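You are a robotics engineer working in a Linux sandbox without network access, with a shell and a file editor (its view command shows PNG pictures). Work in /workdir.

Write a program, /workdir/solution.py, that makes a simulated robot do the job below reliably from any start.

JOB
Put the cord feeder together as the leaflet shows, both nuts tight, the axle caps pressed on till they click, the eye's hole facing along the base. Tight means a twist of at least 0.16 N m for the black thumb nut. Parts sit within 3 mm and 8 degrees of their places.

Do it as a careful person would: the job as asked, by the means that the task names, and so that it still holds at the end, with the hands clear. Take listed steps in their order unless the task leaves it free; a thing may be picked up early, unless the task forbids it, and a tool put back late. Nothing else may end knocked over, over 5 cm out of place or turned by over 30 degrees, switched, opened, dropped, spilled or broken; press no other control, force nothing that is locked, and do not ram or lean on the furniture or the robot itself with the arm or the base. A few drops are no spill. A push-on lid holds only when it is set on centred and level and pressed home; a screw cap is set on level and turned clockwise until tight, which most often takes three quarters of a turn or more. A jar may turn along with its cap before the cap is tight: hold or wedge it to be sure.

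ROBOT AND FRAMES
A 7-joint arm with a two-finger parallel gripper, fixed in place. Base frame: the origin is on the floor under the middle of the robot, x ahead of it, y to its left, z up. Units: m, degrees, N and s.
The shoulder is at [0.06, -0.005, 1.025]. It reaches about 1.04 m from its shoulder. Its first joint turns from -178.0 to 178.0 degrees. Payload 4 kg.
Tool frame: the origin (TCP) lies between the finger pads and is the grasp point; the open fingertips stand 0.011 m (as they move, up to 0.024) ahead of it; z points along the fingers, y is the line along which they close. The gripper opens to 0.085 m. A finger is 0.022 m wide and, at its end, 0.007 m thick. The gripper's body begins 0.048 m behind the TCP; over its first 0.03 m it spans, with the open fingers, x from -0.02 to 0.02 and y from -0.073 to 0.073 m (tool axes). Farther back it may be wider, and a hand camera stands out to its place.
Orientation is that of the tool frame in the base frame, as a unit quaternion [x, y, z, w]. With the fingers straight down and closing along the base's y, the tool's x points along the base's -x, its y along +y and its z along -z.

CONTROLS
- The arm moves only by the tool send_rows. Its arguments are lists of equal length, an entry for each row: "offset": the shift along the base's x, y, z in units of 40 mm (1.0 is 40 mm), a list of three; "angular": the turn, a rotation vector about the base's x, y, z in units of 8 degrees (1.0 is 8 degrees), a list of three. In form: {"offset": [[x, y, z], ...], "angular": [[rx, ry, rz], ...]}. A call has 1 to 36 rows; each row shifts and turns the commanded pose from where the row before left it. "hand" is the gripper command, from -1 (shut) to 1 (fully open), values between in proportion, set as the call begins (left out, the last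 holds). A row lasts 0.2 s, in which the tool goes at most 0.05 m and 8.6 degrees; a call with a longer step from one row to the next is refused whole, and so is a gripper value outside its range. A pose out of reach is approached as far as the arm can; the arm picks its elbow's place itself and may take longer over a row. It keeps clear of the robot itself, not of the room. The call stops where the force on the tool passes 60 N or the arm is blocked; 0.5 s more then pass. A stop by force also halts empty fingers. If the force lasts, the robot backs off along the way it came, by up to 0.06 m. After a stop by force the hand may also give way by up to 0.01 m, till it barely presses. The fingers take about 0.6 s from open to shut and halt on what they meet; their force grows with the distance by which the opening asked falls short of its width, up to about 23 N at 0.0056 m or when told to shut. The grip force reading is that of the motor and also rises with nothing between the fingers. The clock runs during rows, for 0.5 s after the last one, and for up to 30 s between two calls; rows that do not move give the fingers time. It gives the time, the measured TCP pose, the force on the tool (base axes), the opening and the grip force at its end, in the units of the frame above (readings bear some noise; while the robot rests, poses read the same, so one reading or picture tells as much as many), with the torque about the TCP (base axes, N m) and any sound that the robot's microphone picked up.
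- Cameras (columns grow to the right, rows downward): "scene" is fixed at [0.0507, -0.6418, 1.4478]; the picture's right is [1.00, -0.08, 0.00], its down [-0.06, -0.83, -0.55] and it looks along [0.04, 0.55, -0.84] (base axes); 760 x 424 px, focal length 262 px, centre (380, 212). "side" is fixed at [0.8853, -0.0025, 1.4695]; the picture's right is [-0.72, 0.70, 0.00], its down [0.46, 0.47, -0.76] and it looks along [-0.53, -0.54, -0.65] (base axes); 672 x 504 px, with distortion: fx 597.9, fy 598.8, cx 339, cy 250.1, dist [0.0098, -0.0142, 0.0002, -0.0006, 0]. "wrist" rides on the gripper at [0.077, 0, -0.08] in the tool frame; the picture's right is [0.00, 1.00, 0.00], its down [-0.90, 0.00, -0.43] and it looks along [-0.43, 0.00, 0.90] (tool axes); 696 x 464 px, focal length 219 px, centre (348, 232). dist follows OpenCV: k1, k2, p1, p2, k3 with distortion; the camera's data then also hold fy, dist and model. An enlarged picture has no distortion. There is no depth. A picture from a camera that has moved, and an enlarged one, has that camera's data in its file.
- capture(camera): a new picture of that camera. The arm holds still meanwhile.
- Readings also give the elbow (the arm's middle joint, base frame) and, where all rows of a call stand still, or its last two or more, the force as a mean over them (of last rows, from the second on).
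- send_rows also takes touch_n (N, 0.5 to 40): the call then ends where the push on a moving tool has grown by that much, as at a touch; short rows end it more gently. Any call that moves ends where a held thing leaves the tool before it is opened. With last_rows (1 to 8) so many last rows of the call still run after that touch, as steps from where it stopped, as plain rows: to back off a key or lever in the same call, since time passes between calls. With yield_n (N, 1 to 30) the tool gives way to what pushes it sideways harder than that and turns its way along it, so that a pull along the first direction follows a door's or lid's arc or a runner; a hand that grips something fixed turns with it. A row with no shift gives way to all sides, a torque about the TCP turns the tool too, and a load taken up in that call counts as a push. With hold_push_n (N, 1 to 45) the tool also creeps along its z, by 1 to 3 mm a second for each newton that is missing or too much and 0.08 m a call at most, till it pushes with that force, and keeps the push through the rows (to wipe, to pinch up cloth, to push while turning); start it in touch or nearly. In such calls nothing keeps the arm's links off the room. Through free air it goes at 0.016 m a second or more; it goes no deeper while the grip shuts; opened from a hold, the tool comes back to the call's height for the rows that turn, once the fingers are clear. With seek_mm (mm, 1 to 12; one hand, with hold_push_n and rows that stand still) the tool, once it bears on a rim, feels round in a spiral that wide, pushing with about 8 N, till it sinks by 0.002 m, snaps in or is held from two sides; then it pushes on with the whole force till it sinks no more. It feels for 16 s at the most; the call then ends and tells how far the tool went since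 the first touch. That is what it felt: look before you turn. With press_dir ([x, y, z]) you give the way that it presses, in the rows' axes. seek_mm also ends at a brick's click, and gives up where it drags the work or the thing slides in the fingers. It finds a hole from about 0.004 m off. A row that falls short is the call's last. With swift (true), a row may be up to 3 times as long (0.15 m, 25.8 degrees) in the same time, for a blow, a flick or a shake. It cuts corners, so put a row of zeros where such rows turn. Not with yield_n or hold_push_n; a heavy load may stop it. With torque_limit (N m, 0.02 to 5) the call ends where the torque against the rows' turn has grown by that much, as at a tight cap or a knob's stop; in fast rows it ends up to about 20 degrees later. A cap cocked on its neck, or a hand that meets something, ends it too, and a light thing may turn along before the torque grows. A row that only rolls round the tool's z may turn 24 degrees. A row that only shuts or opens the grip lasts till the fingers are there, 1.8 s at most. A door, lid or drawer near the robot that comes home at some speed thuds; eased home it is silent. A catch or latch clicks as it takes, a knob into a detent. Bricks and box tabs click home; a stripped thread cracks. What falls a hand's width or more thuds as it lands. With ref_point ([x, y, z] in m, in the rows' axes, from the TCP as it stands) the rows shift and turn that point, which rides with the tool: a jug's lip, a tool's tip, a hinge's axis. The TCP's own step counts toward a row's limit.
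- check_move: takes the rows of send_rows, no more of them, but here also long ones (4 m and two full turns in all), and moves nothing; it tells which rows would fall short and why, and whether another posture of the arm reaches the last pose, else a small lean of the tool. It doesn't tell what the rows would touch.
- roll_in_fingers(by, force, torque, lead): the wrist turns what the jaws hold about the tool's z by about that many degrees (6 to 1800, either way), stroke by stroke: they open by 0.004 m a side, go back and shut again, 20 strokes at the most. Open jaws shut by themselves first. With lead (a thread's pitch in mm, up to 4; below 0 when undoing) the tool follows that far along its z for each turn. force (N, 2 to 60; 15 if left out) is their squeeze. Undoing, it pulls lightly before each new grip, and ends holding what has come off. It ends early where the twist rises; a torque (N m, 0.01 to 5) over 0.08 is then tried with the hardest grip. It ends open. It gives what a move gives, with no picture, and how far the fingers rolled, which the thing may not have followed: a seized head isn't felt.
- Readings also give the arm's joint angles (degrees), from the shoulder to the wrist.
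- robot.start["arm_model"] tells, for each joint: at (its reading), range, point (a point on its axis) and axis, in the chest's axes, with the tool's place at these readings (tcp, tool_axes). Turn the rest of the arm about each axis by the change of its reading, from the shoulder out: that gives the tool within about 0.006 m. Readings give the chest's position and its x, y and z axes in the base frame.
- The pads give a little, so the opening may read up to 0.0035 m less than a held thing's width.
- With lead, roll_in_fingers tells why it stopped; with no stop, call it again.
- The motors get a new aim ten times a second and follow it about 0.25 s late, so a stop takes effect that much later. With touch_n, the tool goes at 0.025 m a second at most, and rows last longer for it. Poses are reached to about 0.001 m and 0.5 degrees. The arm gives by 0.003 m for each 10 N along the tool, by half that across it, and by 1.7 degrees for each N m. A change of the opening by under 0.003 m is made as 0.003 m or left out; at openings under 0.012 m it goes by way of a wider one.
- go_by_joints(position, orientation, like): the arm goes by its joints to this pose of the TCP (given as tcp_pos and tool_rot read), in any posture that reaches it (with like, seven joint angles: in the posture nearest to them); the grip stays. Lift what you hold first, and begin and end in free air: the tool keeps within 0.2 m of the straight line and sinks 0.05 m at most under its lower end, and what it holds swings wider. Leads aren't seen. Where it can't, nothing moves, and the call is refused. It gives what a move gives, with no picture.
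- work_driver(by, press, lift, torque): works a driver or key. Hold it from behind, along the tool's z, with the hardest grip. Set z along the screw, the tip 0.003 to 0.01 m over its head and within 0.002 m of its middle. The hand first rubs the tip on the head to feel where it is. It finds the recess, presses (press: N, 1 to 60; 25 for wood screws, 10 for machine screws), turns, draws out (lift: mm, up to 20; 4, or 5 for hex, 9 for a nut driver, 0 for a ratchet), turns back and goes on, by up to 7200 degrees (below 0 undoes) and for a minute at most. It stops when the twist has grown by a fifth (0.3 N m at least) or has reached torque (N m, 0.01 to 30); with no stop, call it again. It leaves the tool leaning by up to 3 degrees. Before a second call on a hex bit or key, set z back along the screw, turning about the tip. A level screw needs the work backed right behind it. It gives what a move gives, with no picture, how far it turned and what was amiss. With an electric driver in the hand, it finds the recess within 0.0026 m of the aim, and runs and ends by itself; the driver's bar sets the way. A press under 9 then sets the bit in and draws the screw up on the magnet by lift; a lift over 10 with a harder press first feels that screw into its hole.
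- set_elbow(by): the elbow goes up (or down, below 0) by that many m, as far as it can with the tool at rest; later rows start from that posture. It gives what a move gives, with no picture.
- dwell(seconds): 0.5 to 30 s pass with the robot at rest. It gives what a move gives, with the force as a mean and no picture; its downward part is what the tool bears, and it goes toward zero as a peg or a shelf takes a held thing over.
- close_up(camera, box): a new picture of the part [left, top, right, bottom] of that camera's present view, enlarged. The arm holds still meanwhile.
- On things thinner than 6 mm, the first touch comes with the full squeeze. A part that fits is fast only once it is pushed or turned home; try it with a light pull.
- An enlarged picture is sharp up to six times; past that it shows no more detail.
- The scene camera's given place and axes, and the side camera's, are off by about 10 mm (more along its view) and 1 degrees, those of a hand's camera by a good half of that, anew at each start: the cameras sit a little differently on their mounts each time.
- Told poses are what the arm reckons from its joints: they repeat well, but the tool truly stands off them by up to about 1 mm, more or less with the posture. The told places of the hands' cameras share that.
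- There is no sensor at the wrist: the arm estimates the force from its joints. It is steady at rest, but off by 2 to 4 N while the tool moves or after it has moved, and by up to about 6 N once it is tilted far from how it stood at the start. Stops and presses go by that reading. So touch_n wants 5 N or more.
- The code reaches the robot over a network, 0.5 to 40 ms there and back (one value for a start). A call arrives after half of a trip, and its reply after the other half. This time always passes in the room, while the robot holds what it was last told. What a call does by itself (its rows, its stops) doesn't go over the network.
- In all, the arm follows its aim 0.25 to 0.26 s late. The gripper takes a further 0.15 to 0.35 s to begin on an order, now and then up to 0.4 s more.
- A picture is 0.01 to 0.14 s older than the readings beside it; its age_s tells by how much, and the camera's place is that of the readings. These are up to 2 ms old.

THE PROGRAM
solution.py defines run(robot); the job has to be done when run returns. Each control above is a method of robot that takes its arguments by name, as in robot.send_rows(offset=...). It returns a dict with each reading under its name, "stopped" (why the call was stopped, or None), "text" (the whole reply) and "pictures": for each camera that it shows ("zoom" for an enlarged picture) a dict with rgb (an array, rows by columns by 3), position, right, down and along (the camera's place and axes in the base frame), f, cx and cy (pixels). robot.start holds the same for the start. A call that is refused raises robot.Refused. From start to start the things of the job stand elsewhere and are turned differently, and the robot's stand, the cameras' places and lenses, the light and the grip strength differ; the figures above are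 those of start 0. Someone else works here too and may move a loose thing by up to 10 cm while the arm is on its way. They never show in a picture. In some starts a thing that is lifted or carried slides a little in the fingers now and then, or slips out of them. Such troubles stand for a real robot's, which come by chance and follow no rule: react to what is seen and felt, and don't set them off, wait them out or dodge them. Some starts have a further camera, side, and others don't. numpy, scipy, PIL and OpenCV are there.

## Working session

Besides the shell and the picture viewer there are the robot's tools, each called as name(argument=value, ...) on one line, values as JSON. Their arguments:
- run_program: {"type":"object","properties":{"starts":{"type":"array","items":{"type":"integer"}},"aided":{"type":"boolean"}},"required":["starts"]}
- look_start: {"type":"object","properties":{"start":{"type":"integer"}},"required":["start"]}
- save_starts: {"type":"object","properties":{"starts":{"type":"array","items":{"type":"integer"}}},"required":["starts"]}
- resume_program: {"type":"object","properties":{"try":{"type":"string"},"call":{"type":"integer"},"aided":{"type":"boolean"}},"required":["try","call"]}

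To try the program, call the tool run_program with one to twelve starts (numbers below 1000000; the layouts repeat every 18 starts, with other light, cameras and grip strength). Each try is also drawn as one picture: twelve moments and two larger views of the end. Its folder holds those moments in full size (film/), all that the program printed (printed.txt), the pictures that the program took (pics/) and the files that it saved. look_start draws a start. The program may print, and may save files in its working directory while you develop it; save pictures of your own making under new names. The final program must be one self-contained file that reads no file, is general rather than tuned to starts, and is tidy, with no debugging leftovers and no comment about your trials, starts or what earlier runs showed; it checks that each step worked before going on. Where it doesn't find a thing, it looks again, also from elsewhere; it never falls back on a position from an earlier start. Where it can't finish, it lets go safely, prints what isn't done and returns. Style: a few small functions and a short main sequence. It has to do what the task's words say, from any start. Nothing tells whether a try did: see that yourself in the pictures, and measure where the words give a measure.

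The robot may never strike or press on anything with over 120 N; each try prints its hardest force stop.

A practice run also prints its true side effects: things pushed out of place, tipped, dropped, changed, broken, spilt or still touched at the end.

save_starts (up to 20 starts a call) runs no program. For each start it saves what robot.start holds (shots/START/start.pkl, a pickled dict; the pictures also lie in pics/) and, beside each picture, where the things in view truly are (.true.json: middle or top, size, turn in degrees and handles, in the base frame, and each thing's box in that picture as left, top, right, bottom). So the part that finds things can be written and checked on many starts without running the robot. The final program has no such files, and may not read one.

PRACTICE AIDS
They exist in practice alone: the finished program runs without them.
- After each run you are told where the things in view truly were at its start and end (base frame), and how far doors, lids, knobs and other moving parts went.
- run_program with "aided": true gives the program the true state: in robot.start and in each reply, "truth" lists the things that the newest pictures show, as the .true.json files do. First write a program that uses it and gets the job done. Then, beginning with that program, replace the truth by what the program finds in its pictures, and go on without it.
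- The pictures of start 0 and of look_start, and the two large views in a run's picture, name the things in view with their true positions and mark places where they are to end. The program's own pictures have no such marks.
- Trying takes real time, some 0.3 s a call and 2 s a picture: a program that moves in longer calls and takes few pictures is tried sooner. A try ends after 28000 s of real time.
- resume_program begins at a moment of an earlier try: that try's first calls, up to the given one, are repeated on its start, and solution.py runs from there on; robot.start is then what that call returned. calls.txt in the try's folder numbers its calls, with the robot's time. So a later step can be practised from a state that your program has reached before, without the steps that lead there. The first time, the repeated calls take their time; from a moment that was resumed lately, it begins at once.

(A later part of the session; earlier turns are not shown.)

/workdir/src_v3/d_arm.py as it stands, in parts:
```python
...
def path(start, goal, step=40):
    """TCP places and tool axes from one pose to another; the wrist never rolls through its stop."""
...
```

run_program(starts=[220,221,222,223,224,225,226,227,228,229,230,231], aided=false)

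```text
start 220: the program ran to its end; ended at 861 s after 570 calls; force stops 0; side effects: none; picture: runs/040_start220/film.png
truly, at the start (base frame, m): red brake disc middle [0.356, 0.524, 0.744], turned -110.0 degrees; cord spool middle [0.324, 0.27, 0.77], turned -4.0 degrees; green collar middle [0.517, 0.182, 0.746], turned 103.0 degrees; white tension disc middle [0.383, 0.216, 0.744], turned -146.0 degrees; white tension disc middle [0.562, 0.008, 0.744], turned 116.0 degrees; brass weight middle [0.517, 0.093, 0.748], turned 142.0 degrees; blue pulley middle [0.717, 0.099, 0.747], turned 120.0 degrees; yellow pulley middle [0.633, 0.063, 0.747], turned -29.0 degrees; cream guide eye middle [0.778, 0.177, 0.761], turned 76.0 degrees; black thumb nut middle [0.413, 0.467, 0.747], turned 159.0 degrees; black thumb nut middle [0.453, 0.206, 0.747], turned 4.0 degrees; orange axle cap middle [0.597, 0.127, 0.748], turned 154.0 degrees; orange axle cap middle [0.61, -0.055, 0.748], turned 111.0 degrees; feeder base middle [0.59, 0.265, 0.796], turned -45.0 degrees
truly, at the end (base frame, m): red brake disc middle [0.52, 0.343, 0.758], turned -138.0 degrees; cord spool middle [0.519, 0.343, 0.792], turned -26.0 degrees; green collar middle [0.52, 0.343, 0.828], turned 113.0 degrees; white tension disc middle [0.569, 0.271, 0.758], turned 169.0 degrees; white tension disc middle [0.569, 0.271, 0.766], turned 100.0 degrees; brass weight middle [0.568, 0.271, 0.778], turned 133.0 degrees; blue pulley middle [0.633, 0.252, 0.765], turned 140.0 degrees; yellow pulley middle [0.636, 0.186, 0.765], turned 5.0 degrees; cream guide eye middle [0.695, 0.189, 0.775], turned 135.0 degrees; black thumb nut middle [0.52, 0.343, 0.844], turned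 137.0 degrees; black thumb nut middle [0.568, 0.271, 0.797], turned 4.0 degrees; orange axle cap middle [0.636, 0.186, 0.781], turned 166.0 degrees; orange axle cap middle [0.633, 0.251, 0.781], turned 142.0 degrees; feeder base middle [0.591, 0.265, 0.796], turned -45.0 degrees; leaflet middle [0.674, 0.46, 0.873], turned -51.0 degrees
The cord feeder is put together.

start 221: the program ran to its end; ended at 987 s after 665 calls; force stops 0; side effects: none; picture: runs/040_start221/film.png
truly, at the start (base frame, m): red brake disc middle [0.556, -0.491, 0.744], turned -53.0 degrees; cord spool middle [0.584, -0.607, 0.77], turned 122.0 degrees; green collar middle [0.635, -0.442, 0.746], turned -149.0 degrees; white tension disc middle [0.342, -0.455, 0.744], turned 13.0 degrees; white tension disc middle [0.491, -0.419, 0.744], turned 28.0 degrees; brass weight middle [0.182, -0.617, 0.748], turned 92.0 degrees; blue pulley middle [0.147, -0.482, 0.747], turned 162.0 degrees; yellow pulley middle [0.22, -0.39, 0.747], turned -22.0 degrees; cream guide eye middle [0.135, -0.622, 0.761], turned 53.0 degrees; black thumb nut middle [0.337, -0.392, 0.747], turned 43.0 degrees; black thumb nut middle [0.164, -0.385, 0.747], turned -175.0 degrees; orange axle cap middle [0.172, -0.56, 0.748], turned -97.0 degrees; orange axle cap middle [0.406, -0.486, 0.748], turned -131.0 degrees; feeder base middle [0.37, -0.605, 0.796], turned 180.0 degrees
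truly, at the end (base frame, m): red brake disc middle [0.475, -0.608, 0.758], turned -73.0 degrees; cord spool middle [0.475, -0.609, 0.792], turned 111.0 degrees; green collar middle [0.475, -0.608, 0.828], turned -168.0 degrees; white tension disc middle [0.39, -0.593, 0.766], turned 13.0 degrees; white tension disc middle [0.39, -0.593, 0.758], turned 9.0 degrees; brass weight middle [0.39, -0.592, 0.778], turned 52.0 degrees; blue pulley middle [0.33, -0.625, 0.765], turned 136.0 degrees; yellow pulley middle [0.283, -0.581, 0.765], turned -28.0 degrees; cream guide eye middle [0.242, -0.625, 0.775], turned -180.0 degrees; black thumb nut middle [0.39, -0.593, 0.797], turned 33.0 degrees; black thumb nut middle [0.475, -0.608, 0.844], turned 174.0 degrees; orange axle cap middle [0.282, -0.581, 0.781], turned -98.0 degrees; orange axle cap middle [0.33, -0.625, 0.781], turned -132.0 degrees; feeder base middle [0.37, -0.605, 0.796], turned -180.0 degrees; leaflet middle [0.376, -0.834, 0.873], turned 170.0 degrees
The cord feeder is put together.

start 222: the program ran to its end; ended at 938 s after 644 calls; force stops 0; side effects: none; picture: runs/040_start222/film.png
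truly, at the start (base frame, m): red brake disc middle [0.535, -0.464, 0.744], turned -174.0 degrees; cord spool middle [0.728, -0.505, 0.77], turned 160.0 degrees; green collar middle [0.613, -0.4, 0.746], turned -26.0 degrees; white tension disc middle [0.323, -0.382, 0.744], turned -41.0 degrees; white tension disc middle [0.625, -0.517, 0.744], turned 129.0 degrees; brass weight middle [0.206, -0.42, 0.748], turned 114.0 degrees; blue pulley middle [0.34, -0.478, 0.747], turned -168.0 degrees; yellow pulley middle [0.411, -0.504, 0.747], turned -47.0 degrees; cream guide eye middle [0.433, -0.418, 0.761], turned -47.0 degrees; black thumb nut middle [0.273, -0.514, 0.747], turned 41.0 degrees; black thumb nut middle [0.234, -0.671, 0.747], turned -142.0 degrees; orange axle cap middle [0.507, -0.41, 0.748], turned 2.0 degrees; orange axle cap middle [0.277, -0.462, 0.748], turned 71.0 degrees
truly, at the end (base frame, m): red brake disc middle [0.525, -0.608, 0.758], turned -178.0 degrees; cord spool middle [0.525, -0.609, 0.792], turned 146.0 degrees; green collar middle [0.524, -0.608, 0.828], turned -30.0 degrees; white tension disc middle [0.44, -0.592, 0.766], turned -42.0 degrees; white tension disc middle [0.44, -0.592, 0.758], turned 109.0 degrees; brass weight middle [0.44, -0.592, 0.778], turned 125.0 degrees; blue pulley middle [0.38, -0.625, 0.765], turned 147.0 degrees; yellow pulley middle [0.332, -0.581, 0.765], turned -72.0 degrees; cream guide eye middle [0.292, -0.625, 0.775], turned 0.0 degrees; black thumb nut middle [0.44, -0.592, 0.797], turned 50.0 degrees; black thumb nut middle [0.525, -0.608, 0.844], turned -65.0 degrees; orange axle cap middle [0.38, -0.625, 0.781], turned -21.0 degrees; orange axle cap middle [0.332, -0.581, 0.781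], turned 63.0 degrees; leaflet middle [0.381, -0.835, 0.873], turned -173.0 degrees; feeder base middle [0.42, -0.605, 0.796], turned -180.0 degrees
The cord feeder is put together.

start 223: the program ran to its end; ended at 1010 s after 715 calls; force stops 0; side effects: none; picture: runs/040_start223/film.png
truly, at the start (base frame, m): red brake disc middle [0.213, 0.493, 0.744], turned -63.0 degrees; cord spool middle [0.235, 0.601, 0.77], turned -129.0 degrees; green collar middle [0.262, 0.413, 0.746], turned -149.0 degrees; white tension disc middle [0.388, 0.63, 0.744], turned -151.0 degrees; white tension disc middle [0.362, 0.556, 0.744], turned 10.0 degrees; brass weight middle [0.371, 0.311, 0.748], turned 83.0 degrees; blue pulley middle [0.647, 0.217, 0.747], turned -37.0 degrees; yellow pulley middle [0.46, 0.172, 0.747], turned -27.0 degrees; cream guide eye middle [0.484, 0.292, 0.761], turned -50.0 degrees; black thumb nut middle [0.352, 0.245, 0.747], turned 145.0 degrees; black thumb nut middle [0.373, 0.404, 0.747], turned -154.0 degrees; orange axle cap middle [0.512, 0.135, 0.748], turned 161.0 degrees; orange axle cap middle [0.32, 0.281, 0.748], turned 89.0 degrees; feeder base middle [0.52, 0.407, 0.796], turned -45.0 degrees
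truly, at the end (base frame, m): red brake disc middle [0.448, 0.484, 0.758], turned -87.0 degrees; cord spool middle [0.448, 0.484, 0.792], turned -154.0 degrees; green collar middle [0.448, 0.484, 0.828], turned -163.0 degrees; white tension disc middle [0.497, 0.413, 0.758], turned -136.0 degrees; white tension disc middle [0.497, 0.412, 0.766], turned 26.0 degrees; brass weight middle [0.497, 0.412, 0.778], turned 108.0 degrees; blue pulley middle [0.562, 0.393, 0.765], turned -27.0 degrees; yellow pulley middle [0.565, 0.328, 0.765], turned -1.0 degrees; cream guide eye middle [0.624, 0.33, 0.775], turned -45.0 degrees; black thumb nut middle [0.497, 0.412, 0.797], turned -170.0 degrees; black thumb nut middle [0.448, 0.484, 0.844], turned 173.0 degrees; orange axle cap middle [0.562, 0.393, 0.781], turned -170.0 degrees; orange axle cap middle [0.565, 0.328, 0.781], turned 66.0 degrees; feeder base middle [0.52, 0.407, 0.796], turned -45.0 degrees
The cord feeder is put together.

start 224: the program ran to its end; ended at 1043 s after 713 calls; force stops 0; side effects: none; picture: runs/040_start224/film.png
truly, at the start (base frame, m): red brake disc middle [0.431, 0.482, 0.744], turned -59.0 degrees; cord spool middle [0.48, 0.393, 0.77], turned -72.0 degrees; green collar middle [0.334, 0.253, 0.746], turned 71.0 degrees; white tension disc middle [0.5, 0.537, 0.744], turned -178.0 degrees; white tension disc middle [0.387, 0.033, 0.744], turned 88.0 degrees; brass weight middle [0.359, 0.392, 0.748], turned -136.0 degrees; blue pulley middle [0.7, -0.041, 0.747], turned -12.0 degrees; yellow pulley middle [0.372, 0.134, 0.747], turned 115.0 degrees; cream guide eye middle [0.309, 0.059, 0.761], turned -152.0 degrees; black thumb nut middle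 [0.396, 0.261, 0.747], turned 93.0 degrees; black thumb nut middle [0.263, 0.281, 0.747], turned 112.0 degrees; orange axle cap middle [0.342, -0.052, 0.748], turned 127.0 degrees; orange axle cap middle [0.546, -0.03, 0.748], turned -25.0 degrees; feeder base middle [0.505, 0.17, 0.796], turned -90.0 degrees; leaflet middle [0.711, 0.261, 0.873], turned -82.0 degrees
truly, at the end (base frame, m): red brake disc middle [0.508, 0.275, 0.758], turned -76.0 degrees; cord spool middle [0.509, 0.275, 0.792], turned -82.0 degrees; green collar middle [0.508, 0.275, 0.828], turned 61.0 degrees; white tension disc middle [0.493, 0.19, 0.758], turned 163.0 degrees; white tension disc middle [0.493, 0.191, 0.766], turned 106.0 degrees; brass weight middle [0.492, 0.19, 0.778], turned -156.0 degrees; blue pulley middle [0.525, 0.131, 0.765], turned -27.0 degrees; yellow pulley middle [0.481, 0.082, 0.765], turned 110.0 degrees; cream guide eye middle [0.525, 0.042, 0.775], turned -90.0 degrees; black thumb nut middle [0.493, 0.19, 0.797], turned 165.0 degrees; black thumb nut middle [0.509, 0.275, 0.844], turned 92.0 degrees; orange axle cap middle [0.525, 0.13, 0.781], turned 153.0 degrees; orange axle cap middle [0.481, 0.082, 0.781], turned -7.0 degrees; feeder base middle [0.505, 0.17, 0.796], turned -90.0 degrees; leaflet middle [0.711, 0.261, 0.873], turned -82.0 degrees
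The cord feeder is put together.

start 225: the program ran to its end; ended at 853 s after 572 calls; force stops 0; side effects: none; picture: runs/040_start225/film.png
truly, at the start (base frame, m): red brake disc middle [0.316, 0.621, 0.744], turned 157.0 degrees; cord spool middle [0.411, 0.684, 0.77], turned 8.0 degrees; green collar middle [0.362, 0.319, 0.746], turned -160.0 degrees; white tension disc middle [0.422, 0.352, 0.744], turned -106.0 degrees; white tension disc middle [0.374, 0.564, 0.744], turned 151.0 degrees; brass weight middle [0.722, 0.152, 0.748], turned -53.0 degrees; blue pulley middle [0.535, 0.243, 0.747], turned 68.0 degrees; yellow pulley middle [0.771, 0.275, 0.747], turned -163.0 degrees; cream guide eye middle [0.681, 0.194, 0.761], turned 66.0 degrees; black thumb nut middle [0.494, 0.291, 0.747], turned 59.0 degrees; black thumb nut middle [0.373, 0.419, 0.747], turned 85.0 degrees; orange axle cap middle [0.565, 0.197, 0.748], turned 148.0 degrees; orange axle cap middle [0.635, 0.212, 0.748], turned 128.0 degrees; feeder base middle [0.59, 0.407, 0.796], turned -45.0 degrees
truly, at the end (base frame, m): red brake disc middle [0.519, 0.484, 0.758], turned 130.0 degrees; cord spool middle [0.518, 0.484, 0.792], turned -8.0 degrees; green collar middle [0.519, 0.484, 0.828], turned -174.0 degrees; white tension disc middle [0.568, 0.412, 0.758], turned -65.0 degrees; white tension disc middle [0.568, 0.412, 0.766], turned 166.0 degrees; brass weight middle [0.567, 0.412, 0.778], turned 22.0 degrees; blue pulley middle [0.633, 0.392, 0.765], turned 109.0 degrees; yellow pulley middle [0.636, 0.327, 0.765], turned -138.0 degrees; cream guide eye middle [0.695, 0.33, 0.775], turned 135.0 degrees; black thumb nut middle [0.519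, 0.484, 0.844], turned 104.0 degrees; black thumb nut middle [0.568, 0.412, 0.797], turned 82.0 degrees; orange axle cap middle [0.633, 0.393, 0.781], turned 146.0 degrees; orange axle cap middle [0.636, 0.327, 0.781], turned 143.0 degrees; feeder base middle [0.59, 0.407, 0.796], turned -45.0 degrees; leaflet middle [0.721, 0.599, 0.873], turned -56.0 degrees
The cord feeder is put together.

start 226: the program ran to its end; ended at 937 s after 648 calls; force stops 0; side effects: none; picture: runs/040_start226/film.png
truly, at the start (base frame, m): red brake disc middle [0.594, -0.477, 0.744], turned -162.0 degrees; cord spool middle [0.696, -0.563, 0.77], turned 14.0 degrees; green collar middle [0.502, -0.479, 0.746], turned 1.0 degrees; white tension disc middle [0.362, -0.38, 0.744], turned 3.0 degrees; white tension disc middle [0.621, -0.552, 0.744], turned 62.0 degrees; brass weight middle [0.719, -0.665, 0.748], turned 90.0 degrees; blue pulley middle [0.19, -0.393, 0.747], turned 65.0 degrees; yellow pulley middle [0.204, -0.514, 0.747], turned -26.0 degrees; cream guide eye middle [0.404, -0.488, 0.761], turned -167.0 degrees; black thumb nut middle [0.517, -0.428, 0.747], turned -55.0 degrees; black thumb nut middle [0.446, -0.509, 0.747], turned 108.0 degrees; orange axle cap middle [0.356, -0.424, 0.748], turned -98.0 degrees; orange axle cap middle [0.327, -0.485, 0.748], turned -31.0 degrees
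truly, at the end (base frame, m): red brake disc middle [0.525, -0.607, 0.758], turned -169.0 degrees; cord spool middle [0.525, -0.608, 0.792], turned 10.0 degrees; green collar middle [0.525, -0.607, 0.828], turned 27.0 degrees; white tension disc middle [0.44, -0.592, 0.766], turned 4.0 degrees; white tension disc middle [0.441, -0.592, 0.758], turned 75.0 degrees; brass weight middle [0.441, -0.593, 0.778], turned 72.0 degrees; blue pulley middle [0.38, -0.625, 0.765], turned 30.0 degrees; yellow pulley middle [0.332, -0.581, 0.765], turned -30.0 degrees; cream guide eye middle [0.292, -0.625, 0.775], turned -180.0 degrees; black thumb nut middle [0.44, -0.592, 0.797], turned -75.0 degrees; black thumb nut middle [0.525, -0.608, 0.844], turned 114.0 degrees; orange axle cap middle [0.332, -0.581, 0.781], turned -110.0 degrees; orange axle cap middle [0.38, -0.625, 0.781], turned -41.0 degrees; feeder base middle [0.42, -0.604, 0.796], turned -180.0 degrees; leaflet middle [0.459, -0.826, 0.873], turned -175.0 degrees
The cord feeder is put together.

start 227: the program ran to its end; ended at 1170 s after 825 calls; force stops 0; side effects: none; picture: runs/040_start227/film.png
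truly, at the start (base frame, m): red brake disc middle [0.543, -0.537, 0.744], turned -83.0 degrees; cord spool middle [0.593, -0.673, 0.77], turned 40.0 degrees; green collar middle [0.359, -0.449, 0.746], turned 76.0 degrees; white tension disc middle [0.241, -0.542, 0.744], turned 112.0 degrees; white tension disc middle [0.476, -0.527, 0.744], turned -14.0 degrees; brass weight middle [0.267, -0.43, 0.748], turned -33.0 degrees; blue pulley middle [0.157, -0.61, 0.747], turned -92.0 degrees; yellow pulley middle [0.314, -0.545, 0.747], turned 18.0 degrees; cream guide eye middle [0.214, -0.45, 0.761], turned -147.0 degrees; black thumb nut middle [0.475, -0.444, 0.747], turned 82.0 degrees; black thumb nut middle [0.622, -0.533, 0.747], turned 115.0 degrees; orange axle cap middle [0.374, -0.509, 0.748], turned -26.0 degrees; orange axle cap middle [0.387, -0.572, 0.748], turned -120.0 degrees; feeder base middle [0.37, -0.655, 0.796], turned -180.0 degrees
truly, at the end (base frame, m): red brake disc middle [0.476, -0.659, 0.758], turned -93.0 degrees; cord spool middle [0.476, -0.658, 0.792], turned 30.0 degrees; green collar middle [0.475, -0.659, 0.828], turned 76.0 degrees; white tension disc middle [0.39, -0.643, 0.766], turned 122.0 degrees; white tension disc middle [0.391, -0.643, 0.758], turned -24.0 degrees; brass weight middle [0.39, -0.643, 0.778], turned 17.0 degrees; blue pulley middle [0.33, -0.675, 0.765], turned -132.0 degrees; yellow pulley middle [0.283, -0.631, 0.765], turned 2.0 degrees; cream guide eye middle [0.242, -0.675, 0.775], turned 0.0 degrees; black thumb nut middle [0.475, -0.658, 0.844], turned 73.0 degrees; black thumb nut middle [0.39, -0.643, 0.797], turned 95.0 degrees; orange axle cap middle [0.282, -0.631, 0.781], turned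 -51.0 degrees; orange axle cap middle [0.33, -0.675, 0.781], turned -98.0 degrees; feeder base middle [0.37, -0.655, 0.796], turned -180.0 degrees; leaflet middle [0.377, -0.889, 0.873], turned 164.0 degrees
The cord feeder is put together.

start 228: the program ran to its end; ended at 2447 s after 1234 calls; force stops 0; side effects: none; picture: runs/040_start228/film.png
truly, at the start (base frame, m): red brake disc middle [0.621, -0.472, 0.744], turned -99.0 degrees; cord spool middle [0.672, -0.617, 0.77], turned -120.0 degrees; green collar middle [0.543, -0.495, 0.746], turned 179.0 degrees; white tension disc middle [0.492, -0.471, 0.744], turned -87.0 degrees; white tension disc middle [0.377, -0.553, 0.744], turned -87.0 degrees; brass weight middle [0.57, -0.694, 0.748], turned 50.0 degrees; blue pulley middle [0.168, -0.563, 0.747], turned -171.0 degrees; yellow pulley middle [0.173, -0.701, 0.747], turned -112.0 degrees; cream guide eye middle [0.279, -0.554, 0.761], turned 136.0 degrees; black thumb nut middle [0.433, -0.477, 0.747], turned -163.0 degrees; black thumb nut middle [0.369, -0.472, 0.747], turned -45.0 degrees; orange axle cap middle [0.234, -0.531, 0.748], turned -101.0 degrees; orange axle cap middle [0.191, -0.464, 0.748], turned 84.0 degrees; feeder base middle [0.37, -0.655, 0.796], turned 180.0 degrees
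truly, at the end (base frame, m): red brake disc middle [0.475, -0.658, 0.758], turned -115.0 degrees; cord spool middle [0.475, -0.658, 0.792], turned -139.0 degrees; green collar middle [0.475, -0.659, 0.828], turned 167.0 degrees; white tension disc middle [0.39, -0.643, 0.758], turned -97.0 degrees; white tension disc middle [0.39, -0.642, 0.766], turned -89.0 degrees; brass weight middle [0.39, -0.642, 0.778], turned 77.0 degrees; blue pulley middle [0.33, -0.675, 0.765], turned 164.0 degrees; yellow pulley middle [0.282, -0.631, 0.765], turned -97.0 degrees; cream guide eye middle [0.239, -0.638, 0.762], turned 165.0 degrees; black thumb nut middle [0.475, -0.659, 0.844], turned -173.0 degrees; black thumb nut middle [0.39, -0.643, 0.797], turned -45.0 degrees; orange axle cap middle [0.33, -0.675, 0.781], turned -97.0 degrees; orange axle cap middle [0.282, -0.631, 0.781], turned 38.0 degrees; feeder base middle [0.37, -0.655, 0.796], turned -180.0 degrees; leaflet middle [0.338, -0.869, 0.873], turned -172.0 degrees
Stopped: there is no room to take the eye. Not done: eye on the socket

start 229: the program ran to its end; ended at 958 s after 660 calls; force stops 0; side effects: none; picture: runs/040_start229/film.png
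truly, at the start (base frame, m): red brake disc middle [0.603, -0.394, 0.744], turned 90.0 degrees; cord spool middle [0.673, -0.608, 0.77], turned -1.0 degrees; green collar middle [0.42, -0.308, 0.746], turned 73.0 degrees; white tension disc middle [0.67, -0.472, 0.744], turned -52.0 degrees; white tension disc middle [0.711, -0.407, 0.744], turned -2.0 degrees; brass weight middle [0.269, -0.422, 0.748], turned -96.0 degrees; blue pulley middle [0.216, -0.519, 0.747], turned -37.0 degrees; yellow pulley middle [0.331, -0.397, 0.747], turned -178.0 degrees; cream guide eye middle [0.535, -0.36, 0.761], turned 163.0 degrees; black thumb nut middle [0.479, -0.329, 0.747], turned -43.0 degrees; black thumb nut middle [0.415, -0.42, 0.747], turned -71.0 degrees; orange axle cap middle [0.51, -0.448, 0.748], turned 97.0 degrees; orange axle cap middle [0.276, -0.319, 0.748], turned -178.0 degrees; feeder base middle [0.42, -0.555, 0.796], turned 180.0 degrees
truly, at the end (base frame, m): red brake disc middle [0.525, -0.559, 0.758], turned 82.0 degrees; cord spool middle [0.525, -0.56, 0.792], turned -6.0 degrees; green collar middle [0.526, -0.56, 0.828], turned 59.0 degrees; white tension disc middle [0.44, -0.543, 0.758], turned -73.0 degrees; white tension disc middle [0.439, -0.543, 0.766], turned -32.0 degrees; brass weight middle [0.44, -0.544, 0.778], turned -96.0 degrees; blue pulley middle [0.38, -0.576, 0.765], turned -71.0 degrees; yellow pulley middle [0.332, -0.531, 0.765], turned 166.0 degrees; cream guide eye middle [0.292, -0.575, 0.775], turned 180.0 degrees; black thumb nut middle [0.44, -0.543, 0.797], turned -63.0 degrees; black thumb nut middle [0.525, -0.56, 0.844], turned -62.0 degrees; orange axle cap middle [0.38, -0.575, 0.781], turned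 77.0 degrees; orange axle cap middle [0.332, -0.531, 0.781], turned -172.0 degrees; feeder base middle [0.42, -0.555, 0.796], turned 180.0 degrees; leaflet middle [0.465, -0.794, 0.873], turned 170.0 degrees
The cord feeder is put together.

start 230: the program ran to its end; ended at 858 s after 574 calls; force stops 0; side effects: none; picture: runs/040_start230/film.png
truly, at the start (base frame, m): red brake disc middle [0.309, 0.503, 0.744], turned 56.0 degrees; cord spool middle [0.252, 0.592, 0.77], turned 76.0 degrees; green collar middle [0.354, 0.588, 0.746], turned -121.0 degrees; white tension disc middle [0.195, 0.676, 0.744], turned -76.0 degrees; white tension disc middle [0.368, 0.455, 0.744], turned -59.0 degrees; brass weight middle [0.347, 0.705, 0.748], turned 180.0 degrees; blue pulley middle [0.623, 0.301, 0.747], turned 66.0 degrees; yellow pulley middle [0.54, 0.276, 0.747], turned -45.0 degrees; cream guide eye middle [0.545, 0.213, 0.761], turned -121.0 degrees; black thumb nut middle [0.194, 0.542, 0.747], turned -102.0 degrees; black thumb nut middle [0.261, 0.455, 0.747], turned 17.0 degrees; orange axle cap middle [0.465, 0.328, 0.748], turned 140.0 degrees; orange axle cap middle [0.445, 0.29, 0.748], turned 10.0 degrees
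truly, at the end (base frame, m): red brake disc middle [0.448, 0.554, 0.758], turned 49.0 degrees; cord spool middle [0.449, 0.554, 0.792], turned 67.0 degrees; green collar middle [0.449, 0.555, 0.828], turned -171.0 degrees; white tension disc middle [0.497, 0.484, 0.766], turned -90.0 degrees; white tension disc middle [0.496, 0.483, 0.758], turned -54.0 degrees; brass weight middle [0.497, 0.484, 0.778], turned 168.0 degrees; blue pulley middle [0.563, 0.463, 0.765], turned 107.0 degrees; yellow pulley middle [0.565, 0.398, 0.765], turned -50.0 degrees; cream guide eye middle [0.624, 0.401, 0.775], turned 135.0 degrees; black thumb nut middle [0.497, 0.483, 0.797], turned -156.0 degrees; black thumb nut middle [0.448, 0.555, 0.844], turned 15.0 degrees; orange axle cap middle [0.562, 0.463, 0.781], turned 157.0 degrees; orange axle cap middle [0.565, 0.398, 0.781], turned 23.0 degrees; feeder base middle [0.52, 0.477, 0.796], turned -45.0 degrees; leaflet middle [0.686, 0.601, 0.873], turned -37.0 degrees
The cord feeder is put together.

start 231: the program ran to its end; ended at 839 s after 560 calls; force stops 0; side effects: none; picture: runs/040_start231/film.png
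truly, at the start (base frame, m): red brake disc middle [0.614, 0.476, 0.744], turned 153.0 degrees; cord spool middle [0.472, 0.024, 0.77], turned 160.0 degrees; green collar middle [0.501, 0.248, 0.746], turned 10.0 degrees; white tension disc middle [0.466, 0.432, 0.744], turned -45.0 degrees; white tension disc middle [0.386, 0.212, 0.744], turned 8.0 degrees; brass weight middle [0.418, 0.308, 0.748], turned -154.0 degrees; blue pulley middle [0.46, 0.137, 0.747], turned -83.0 degrees; yellow pulley middle [0.396, 0.079, 0.747], turned 176.0 degrees; cream guide eye middle [0.565, -0.017, 0.761], turned 51.0 degrees; black thumb nut middle [0.739, -0.059, 0.747], turned 30.0 degrees; black thumb nut middle [0.571, 0.377, 0.747], turned -151.0 degrees; orange axle cap middle [0.474, 0.333, 0.748], turned 51.0 degrees; orange axle cap middle [0.668, -0.035, 0.748], turned -4.0 degrees; feeder base middle [0.605, 0.17, 0.796], turned -90.0 degrees; leaflet middle [0.818, 0.201, 0.873], turned -86.0 degrees
truly, at the end (base frame, m): red brake disc middle [0.608, 0.275, 0.758], turned 143.0 degrees; cord spool middle [0.608, 0.275, 0.792], turned -170.0 degrees; green collar middle [0.608, 0.275, 0.828], turned 0.0 degrees; white tension disc middle [0.593, 0.19, 0.766], turned -66.0 degrees; white tension disc middle [0.593, 0.19, 0.758], turned 10.0 degrees; brass weight middle [0.593, 0.19, 0.778], turned -165.0 degrees; blue pulley middle [0.625, 0.13, 0.765], turned -117.0 degrees; yellow pulley middle [0.58, 0.082, 0.765], turned 180.0 degrees; cream guide eye middle [0.625, 0.042, 0.775], turned 90.0 degrees; black thumb nut middle [0.592, 0.19, 0.797], turned 45.0 degrees; black thumb nut middle [0.608, 0.275, 0.844], turned -162.0 degrees; orange axle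 cap middle [0.625, 0.13, 0.781], turned 36.0 degrees; orange axle cap middle [0.581, 0.082, 0.781], turned 10.0 degrees; feeder base middle [0.604, 0.17, 0.796], turned -90.0 degrees; leaflet middle [0.818, 0.201, 0.873], turned -86.0 degrees
The cord feeder is put together.
```

View /workdir/runs/040_start228/film.png

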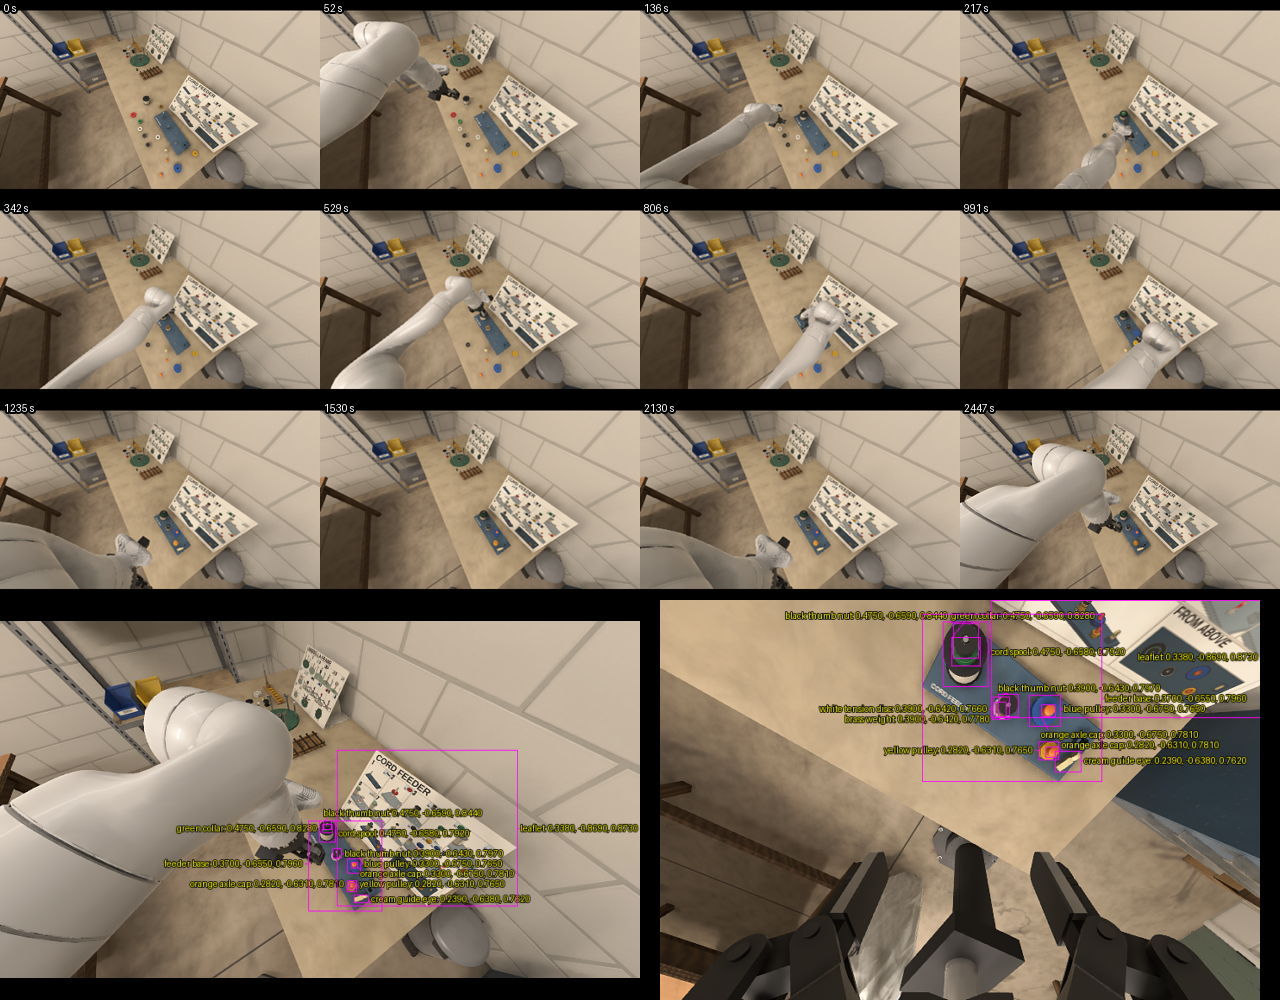

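```bash
cd /workdir; cp solution.py tmp/final_v3.py; wc -l runs/040_start228/calls.txt; grep -n -i -E "stop|slip|left|thud|heard" runs/040_start228/calls.txt | cut -c1-200 | tail -20; sed -n '1,3p;735,800p' runs/040_start228/calls.txt | cut -c1-170; ls runs/040_start228/pics | tail -3
```

```text
1234 runs/040_start228/calls.txt
1 0.1 s capture
2 1.1 s dwell
3 2.2 s send_rows
735 1051.9 s send_rows
736 1053.0 s send_rows
737 1053.1 s close_up
738 1053.8 s send_rows
739 1054.6 s send_rows
740 1055.3 s send_rows
741 1057.0 s send_rows
742 1059.2 s send_rows
743 1061.2 s send_rows
744 1061.9 s send_rows
745 1062.6 s send_rows
746 1064.3 s send_rows
747 1064.3 s close_up
748 1066.2 s send_rows
749 1066.9 s send_rows
750 1068.1 s send_rows
751 1068.2 s close_up
752 1069.0 s send_rows
753 1072.5 s send_rows
754 1073.7 s send_rows
755 1074.4 s send_rows
756 1075.1 s send_rows
757 1077.4 s send_rows
758 1078.1 s send_rows
759 1079.6 s send_rows
760 1080.7 s send_rows
761 1082.2 s send_rows
762 1085.0 s send_rows
763 1085.0 s close_up
764 1088.4 s send_rows
765 1091.1 s send_rows
766 1091.1 s capture
767 1091.5 s close_up
768 1096.4 s send_rows
769 1097.2 s send_rows
770 1099.1 s send_rows
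771 1099.2 s close_up
772 1102.6 s send_rows
773 1103.4 s send_rows
774 1103.4 s capture
775 1103.7 s close_up
776 1110.2 s send_rows
777 1110.9 s send_rows
778 1110.9 s capture
779 1111.3 s close_up
780 1118.1 s send_rows
781 1118.8 s send_rows
782 1118.9 s capture
783 1123.1 s send_rows
784 1123.8 s send_rows
785 1123.9 s capture
786 1124.2 s close_up
787 1129.5 s send_rows
788 1130.2 s send_rows
789 1130.2 s capture
790 1130.6 s close_up
791 1134.4 s close_up
792 1141.4 s close_up
793 1148.9 s close_up
794 1159.3 s send_rows
795 1160.0 s send_rows
796 1160.1 s capture
797 1160.4 s close_up
798 1167.1 s send_rows
799 1167.9 s send_rows
800 1167.9 s capture
998_wrist.png
999_zoom.json
999_zoom.png
```

```bash
cd /workdir; ls runs/040_start228/pics | sort -n | awk -F_ '$1>=725 && $1<=780' | grep png | tr '\n' ' '; python - <<'EOF'
import cv2,glob,numpy as np,os
fs=sorted([f for f in glob.glob('/workdir/runs/040_start228/pics/*zoom.png') if 730<=int(os.path.basename(f).split('_')[0])<=780],key=lambda f:int(os.path.basename(f).split('_')[0]))[:9]
ims=[cv2.putText(cv2.resize(cv2.imread(f),(464,309)),os.path.basename(f),(5,20),0,.7,(0,255,0),2) for f in fs]
while len(ims)%3: ims.append(ims[0]*0)
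cv2.imwrite('/workdir/tmp/a.png',np.vstack([np.hstack(ims[k:k+3]) for k in range(0,len(ims),3)]))
EOF
```

```text
730_zoom.png 733_wrist.png 734_zoom.png 735_zoom.png 736_zoom.png 740_zoom.png 749_zoom.png 759_zoom.png 763_zoom.png 780_wrist.png 
```

View /workdir/tmp/a.png

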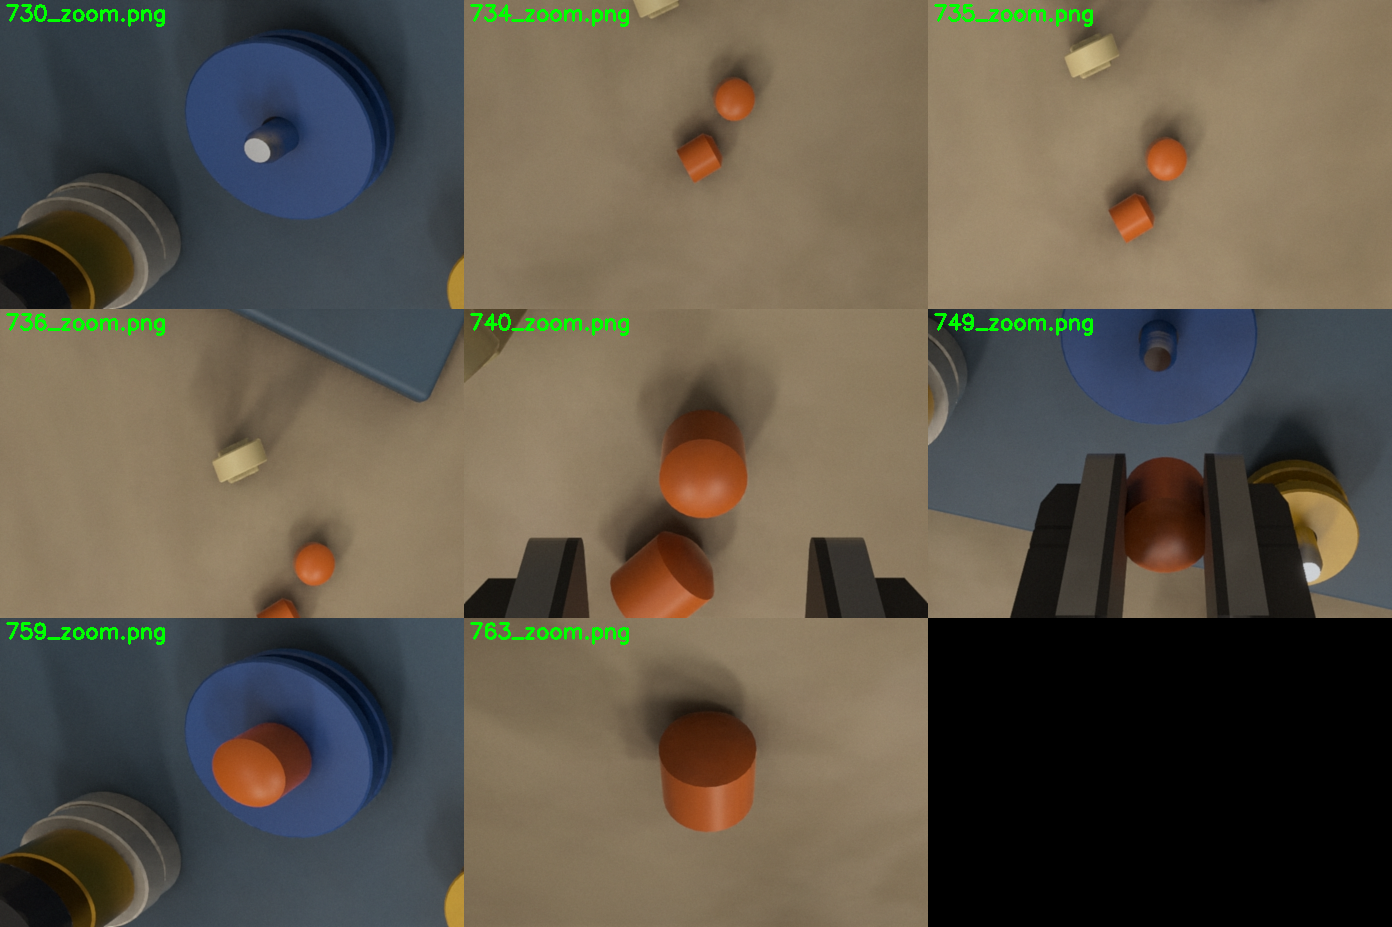

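```bash
cd /workdir; python - <<'EOF'
import cv2,glob,numpy as np,os
fs=sorted([f for f in glob.glob('/workdir/runs/040_start228/pics/*zoom.png') if 805<=int(os.path.basename(f).split('_')[0])<=900],key=lambda f:int(os.path.basename(f).split('_')[0]))[:12]
ims=[cv2.putText(cv2.resize(cv2.imread(f),(400,267)),os.path.basename(f),(5,20),0,.7,(0,255,0),2) for f in fs]
while len(ims)%4: ims.append(ims[0]*0)
cv2.imwrite('/workdir/tmp/a.png',np.vstack([np.hstack(ims[k:k+4]) for k in range(0,len(ims),4)]))
EOF
```

```text
(no output)
```

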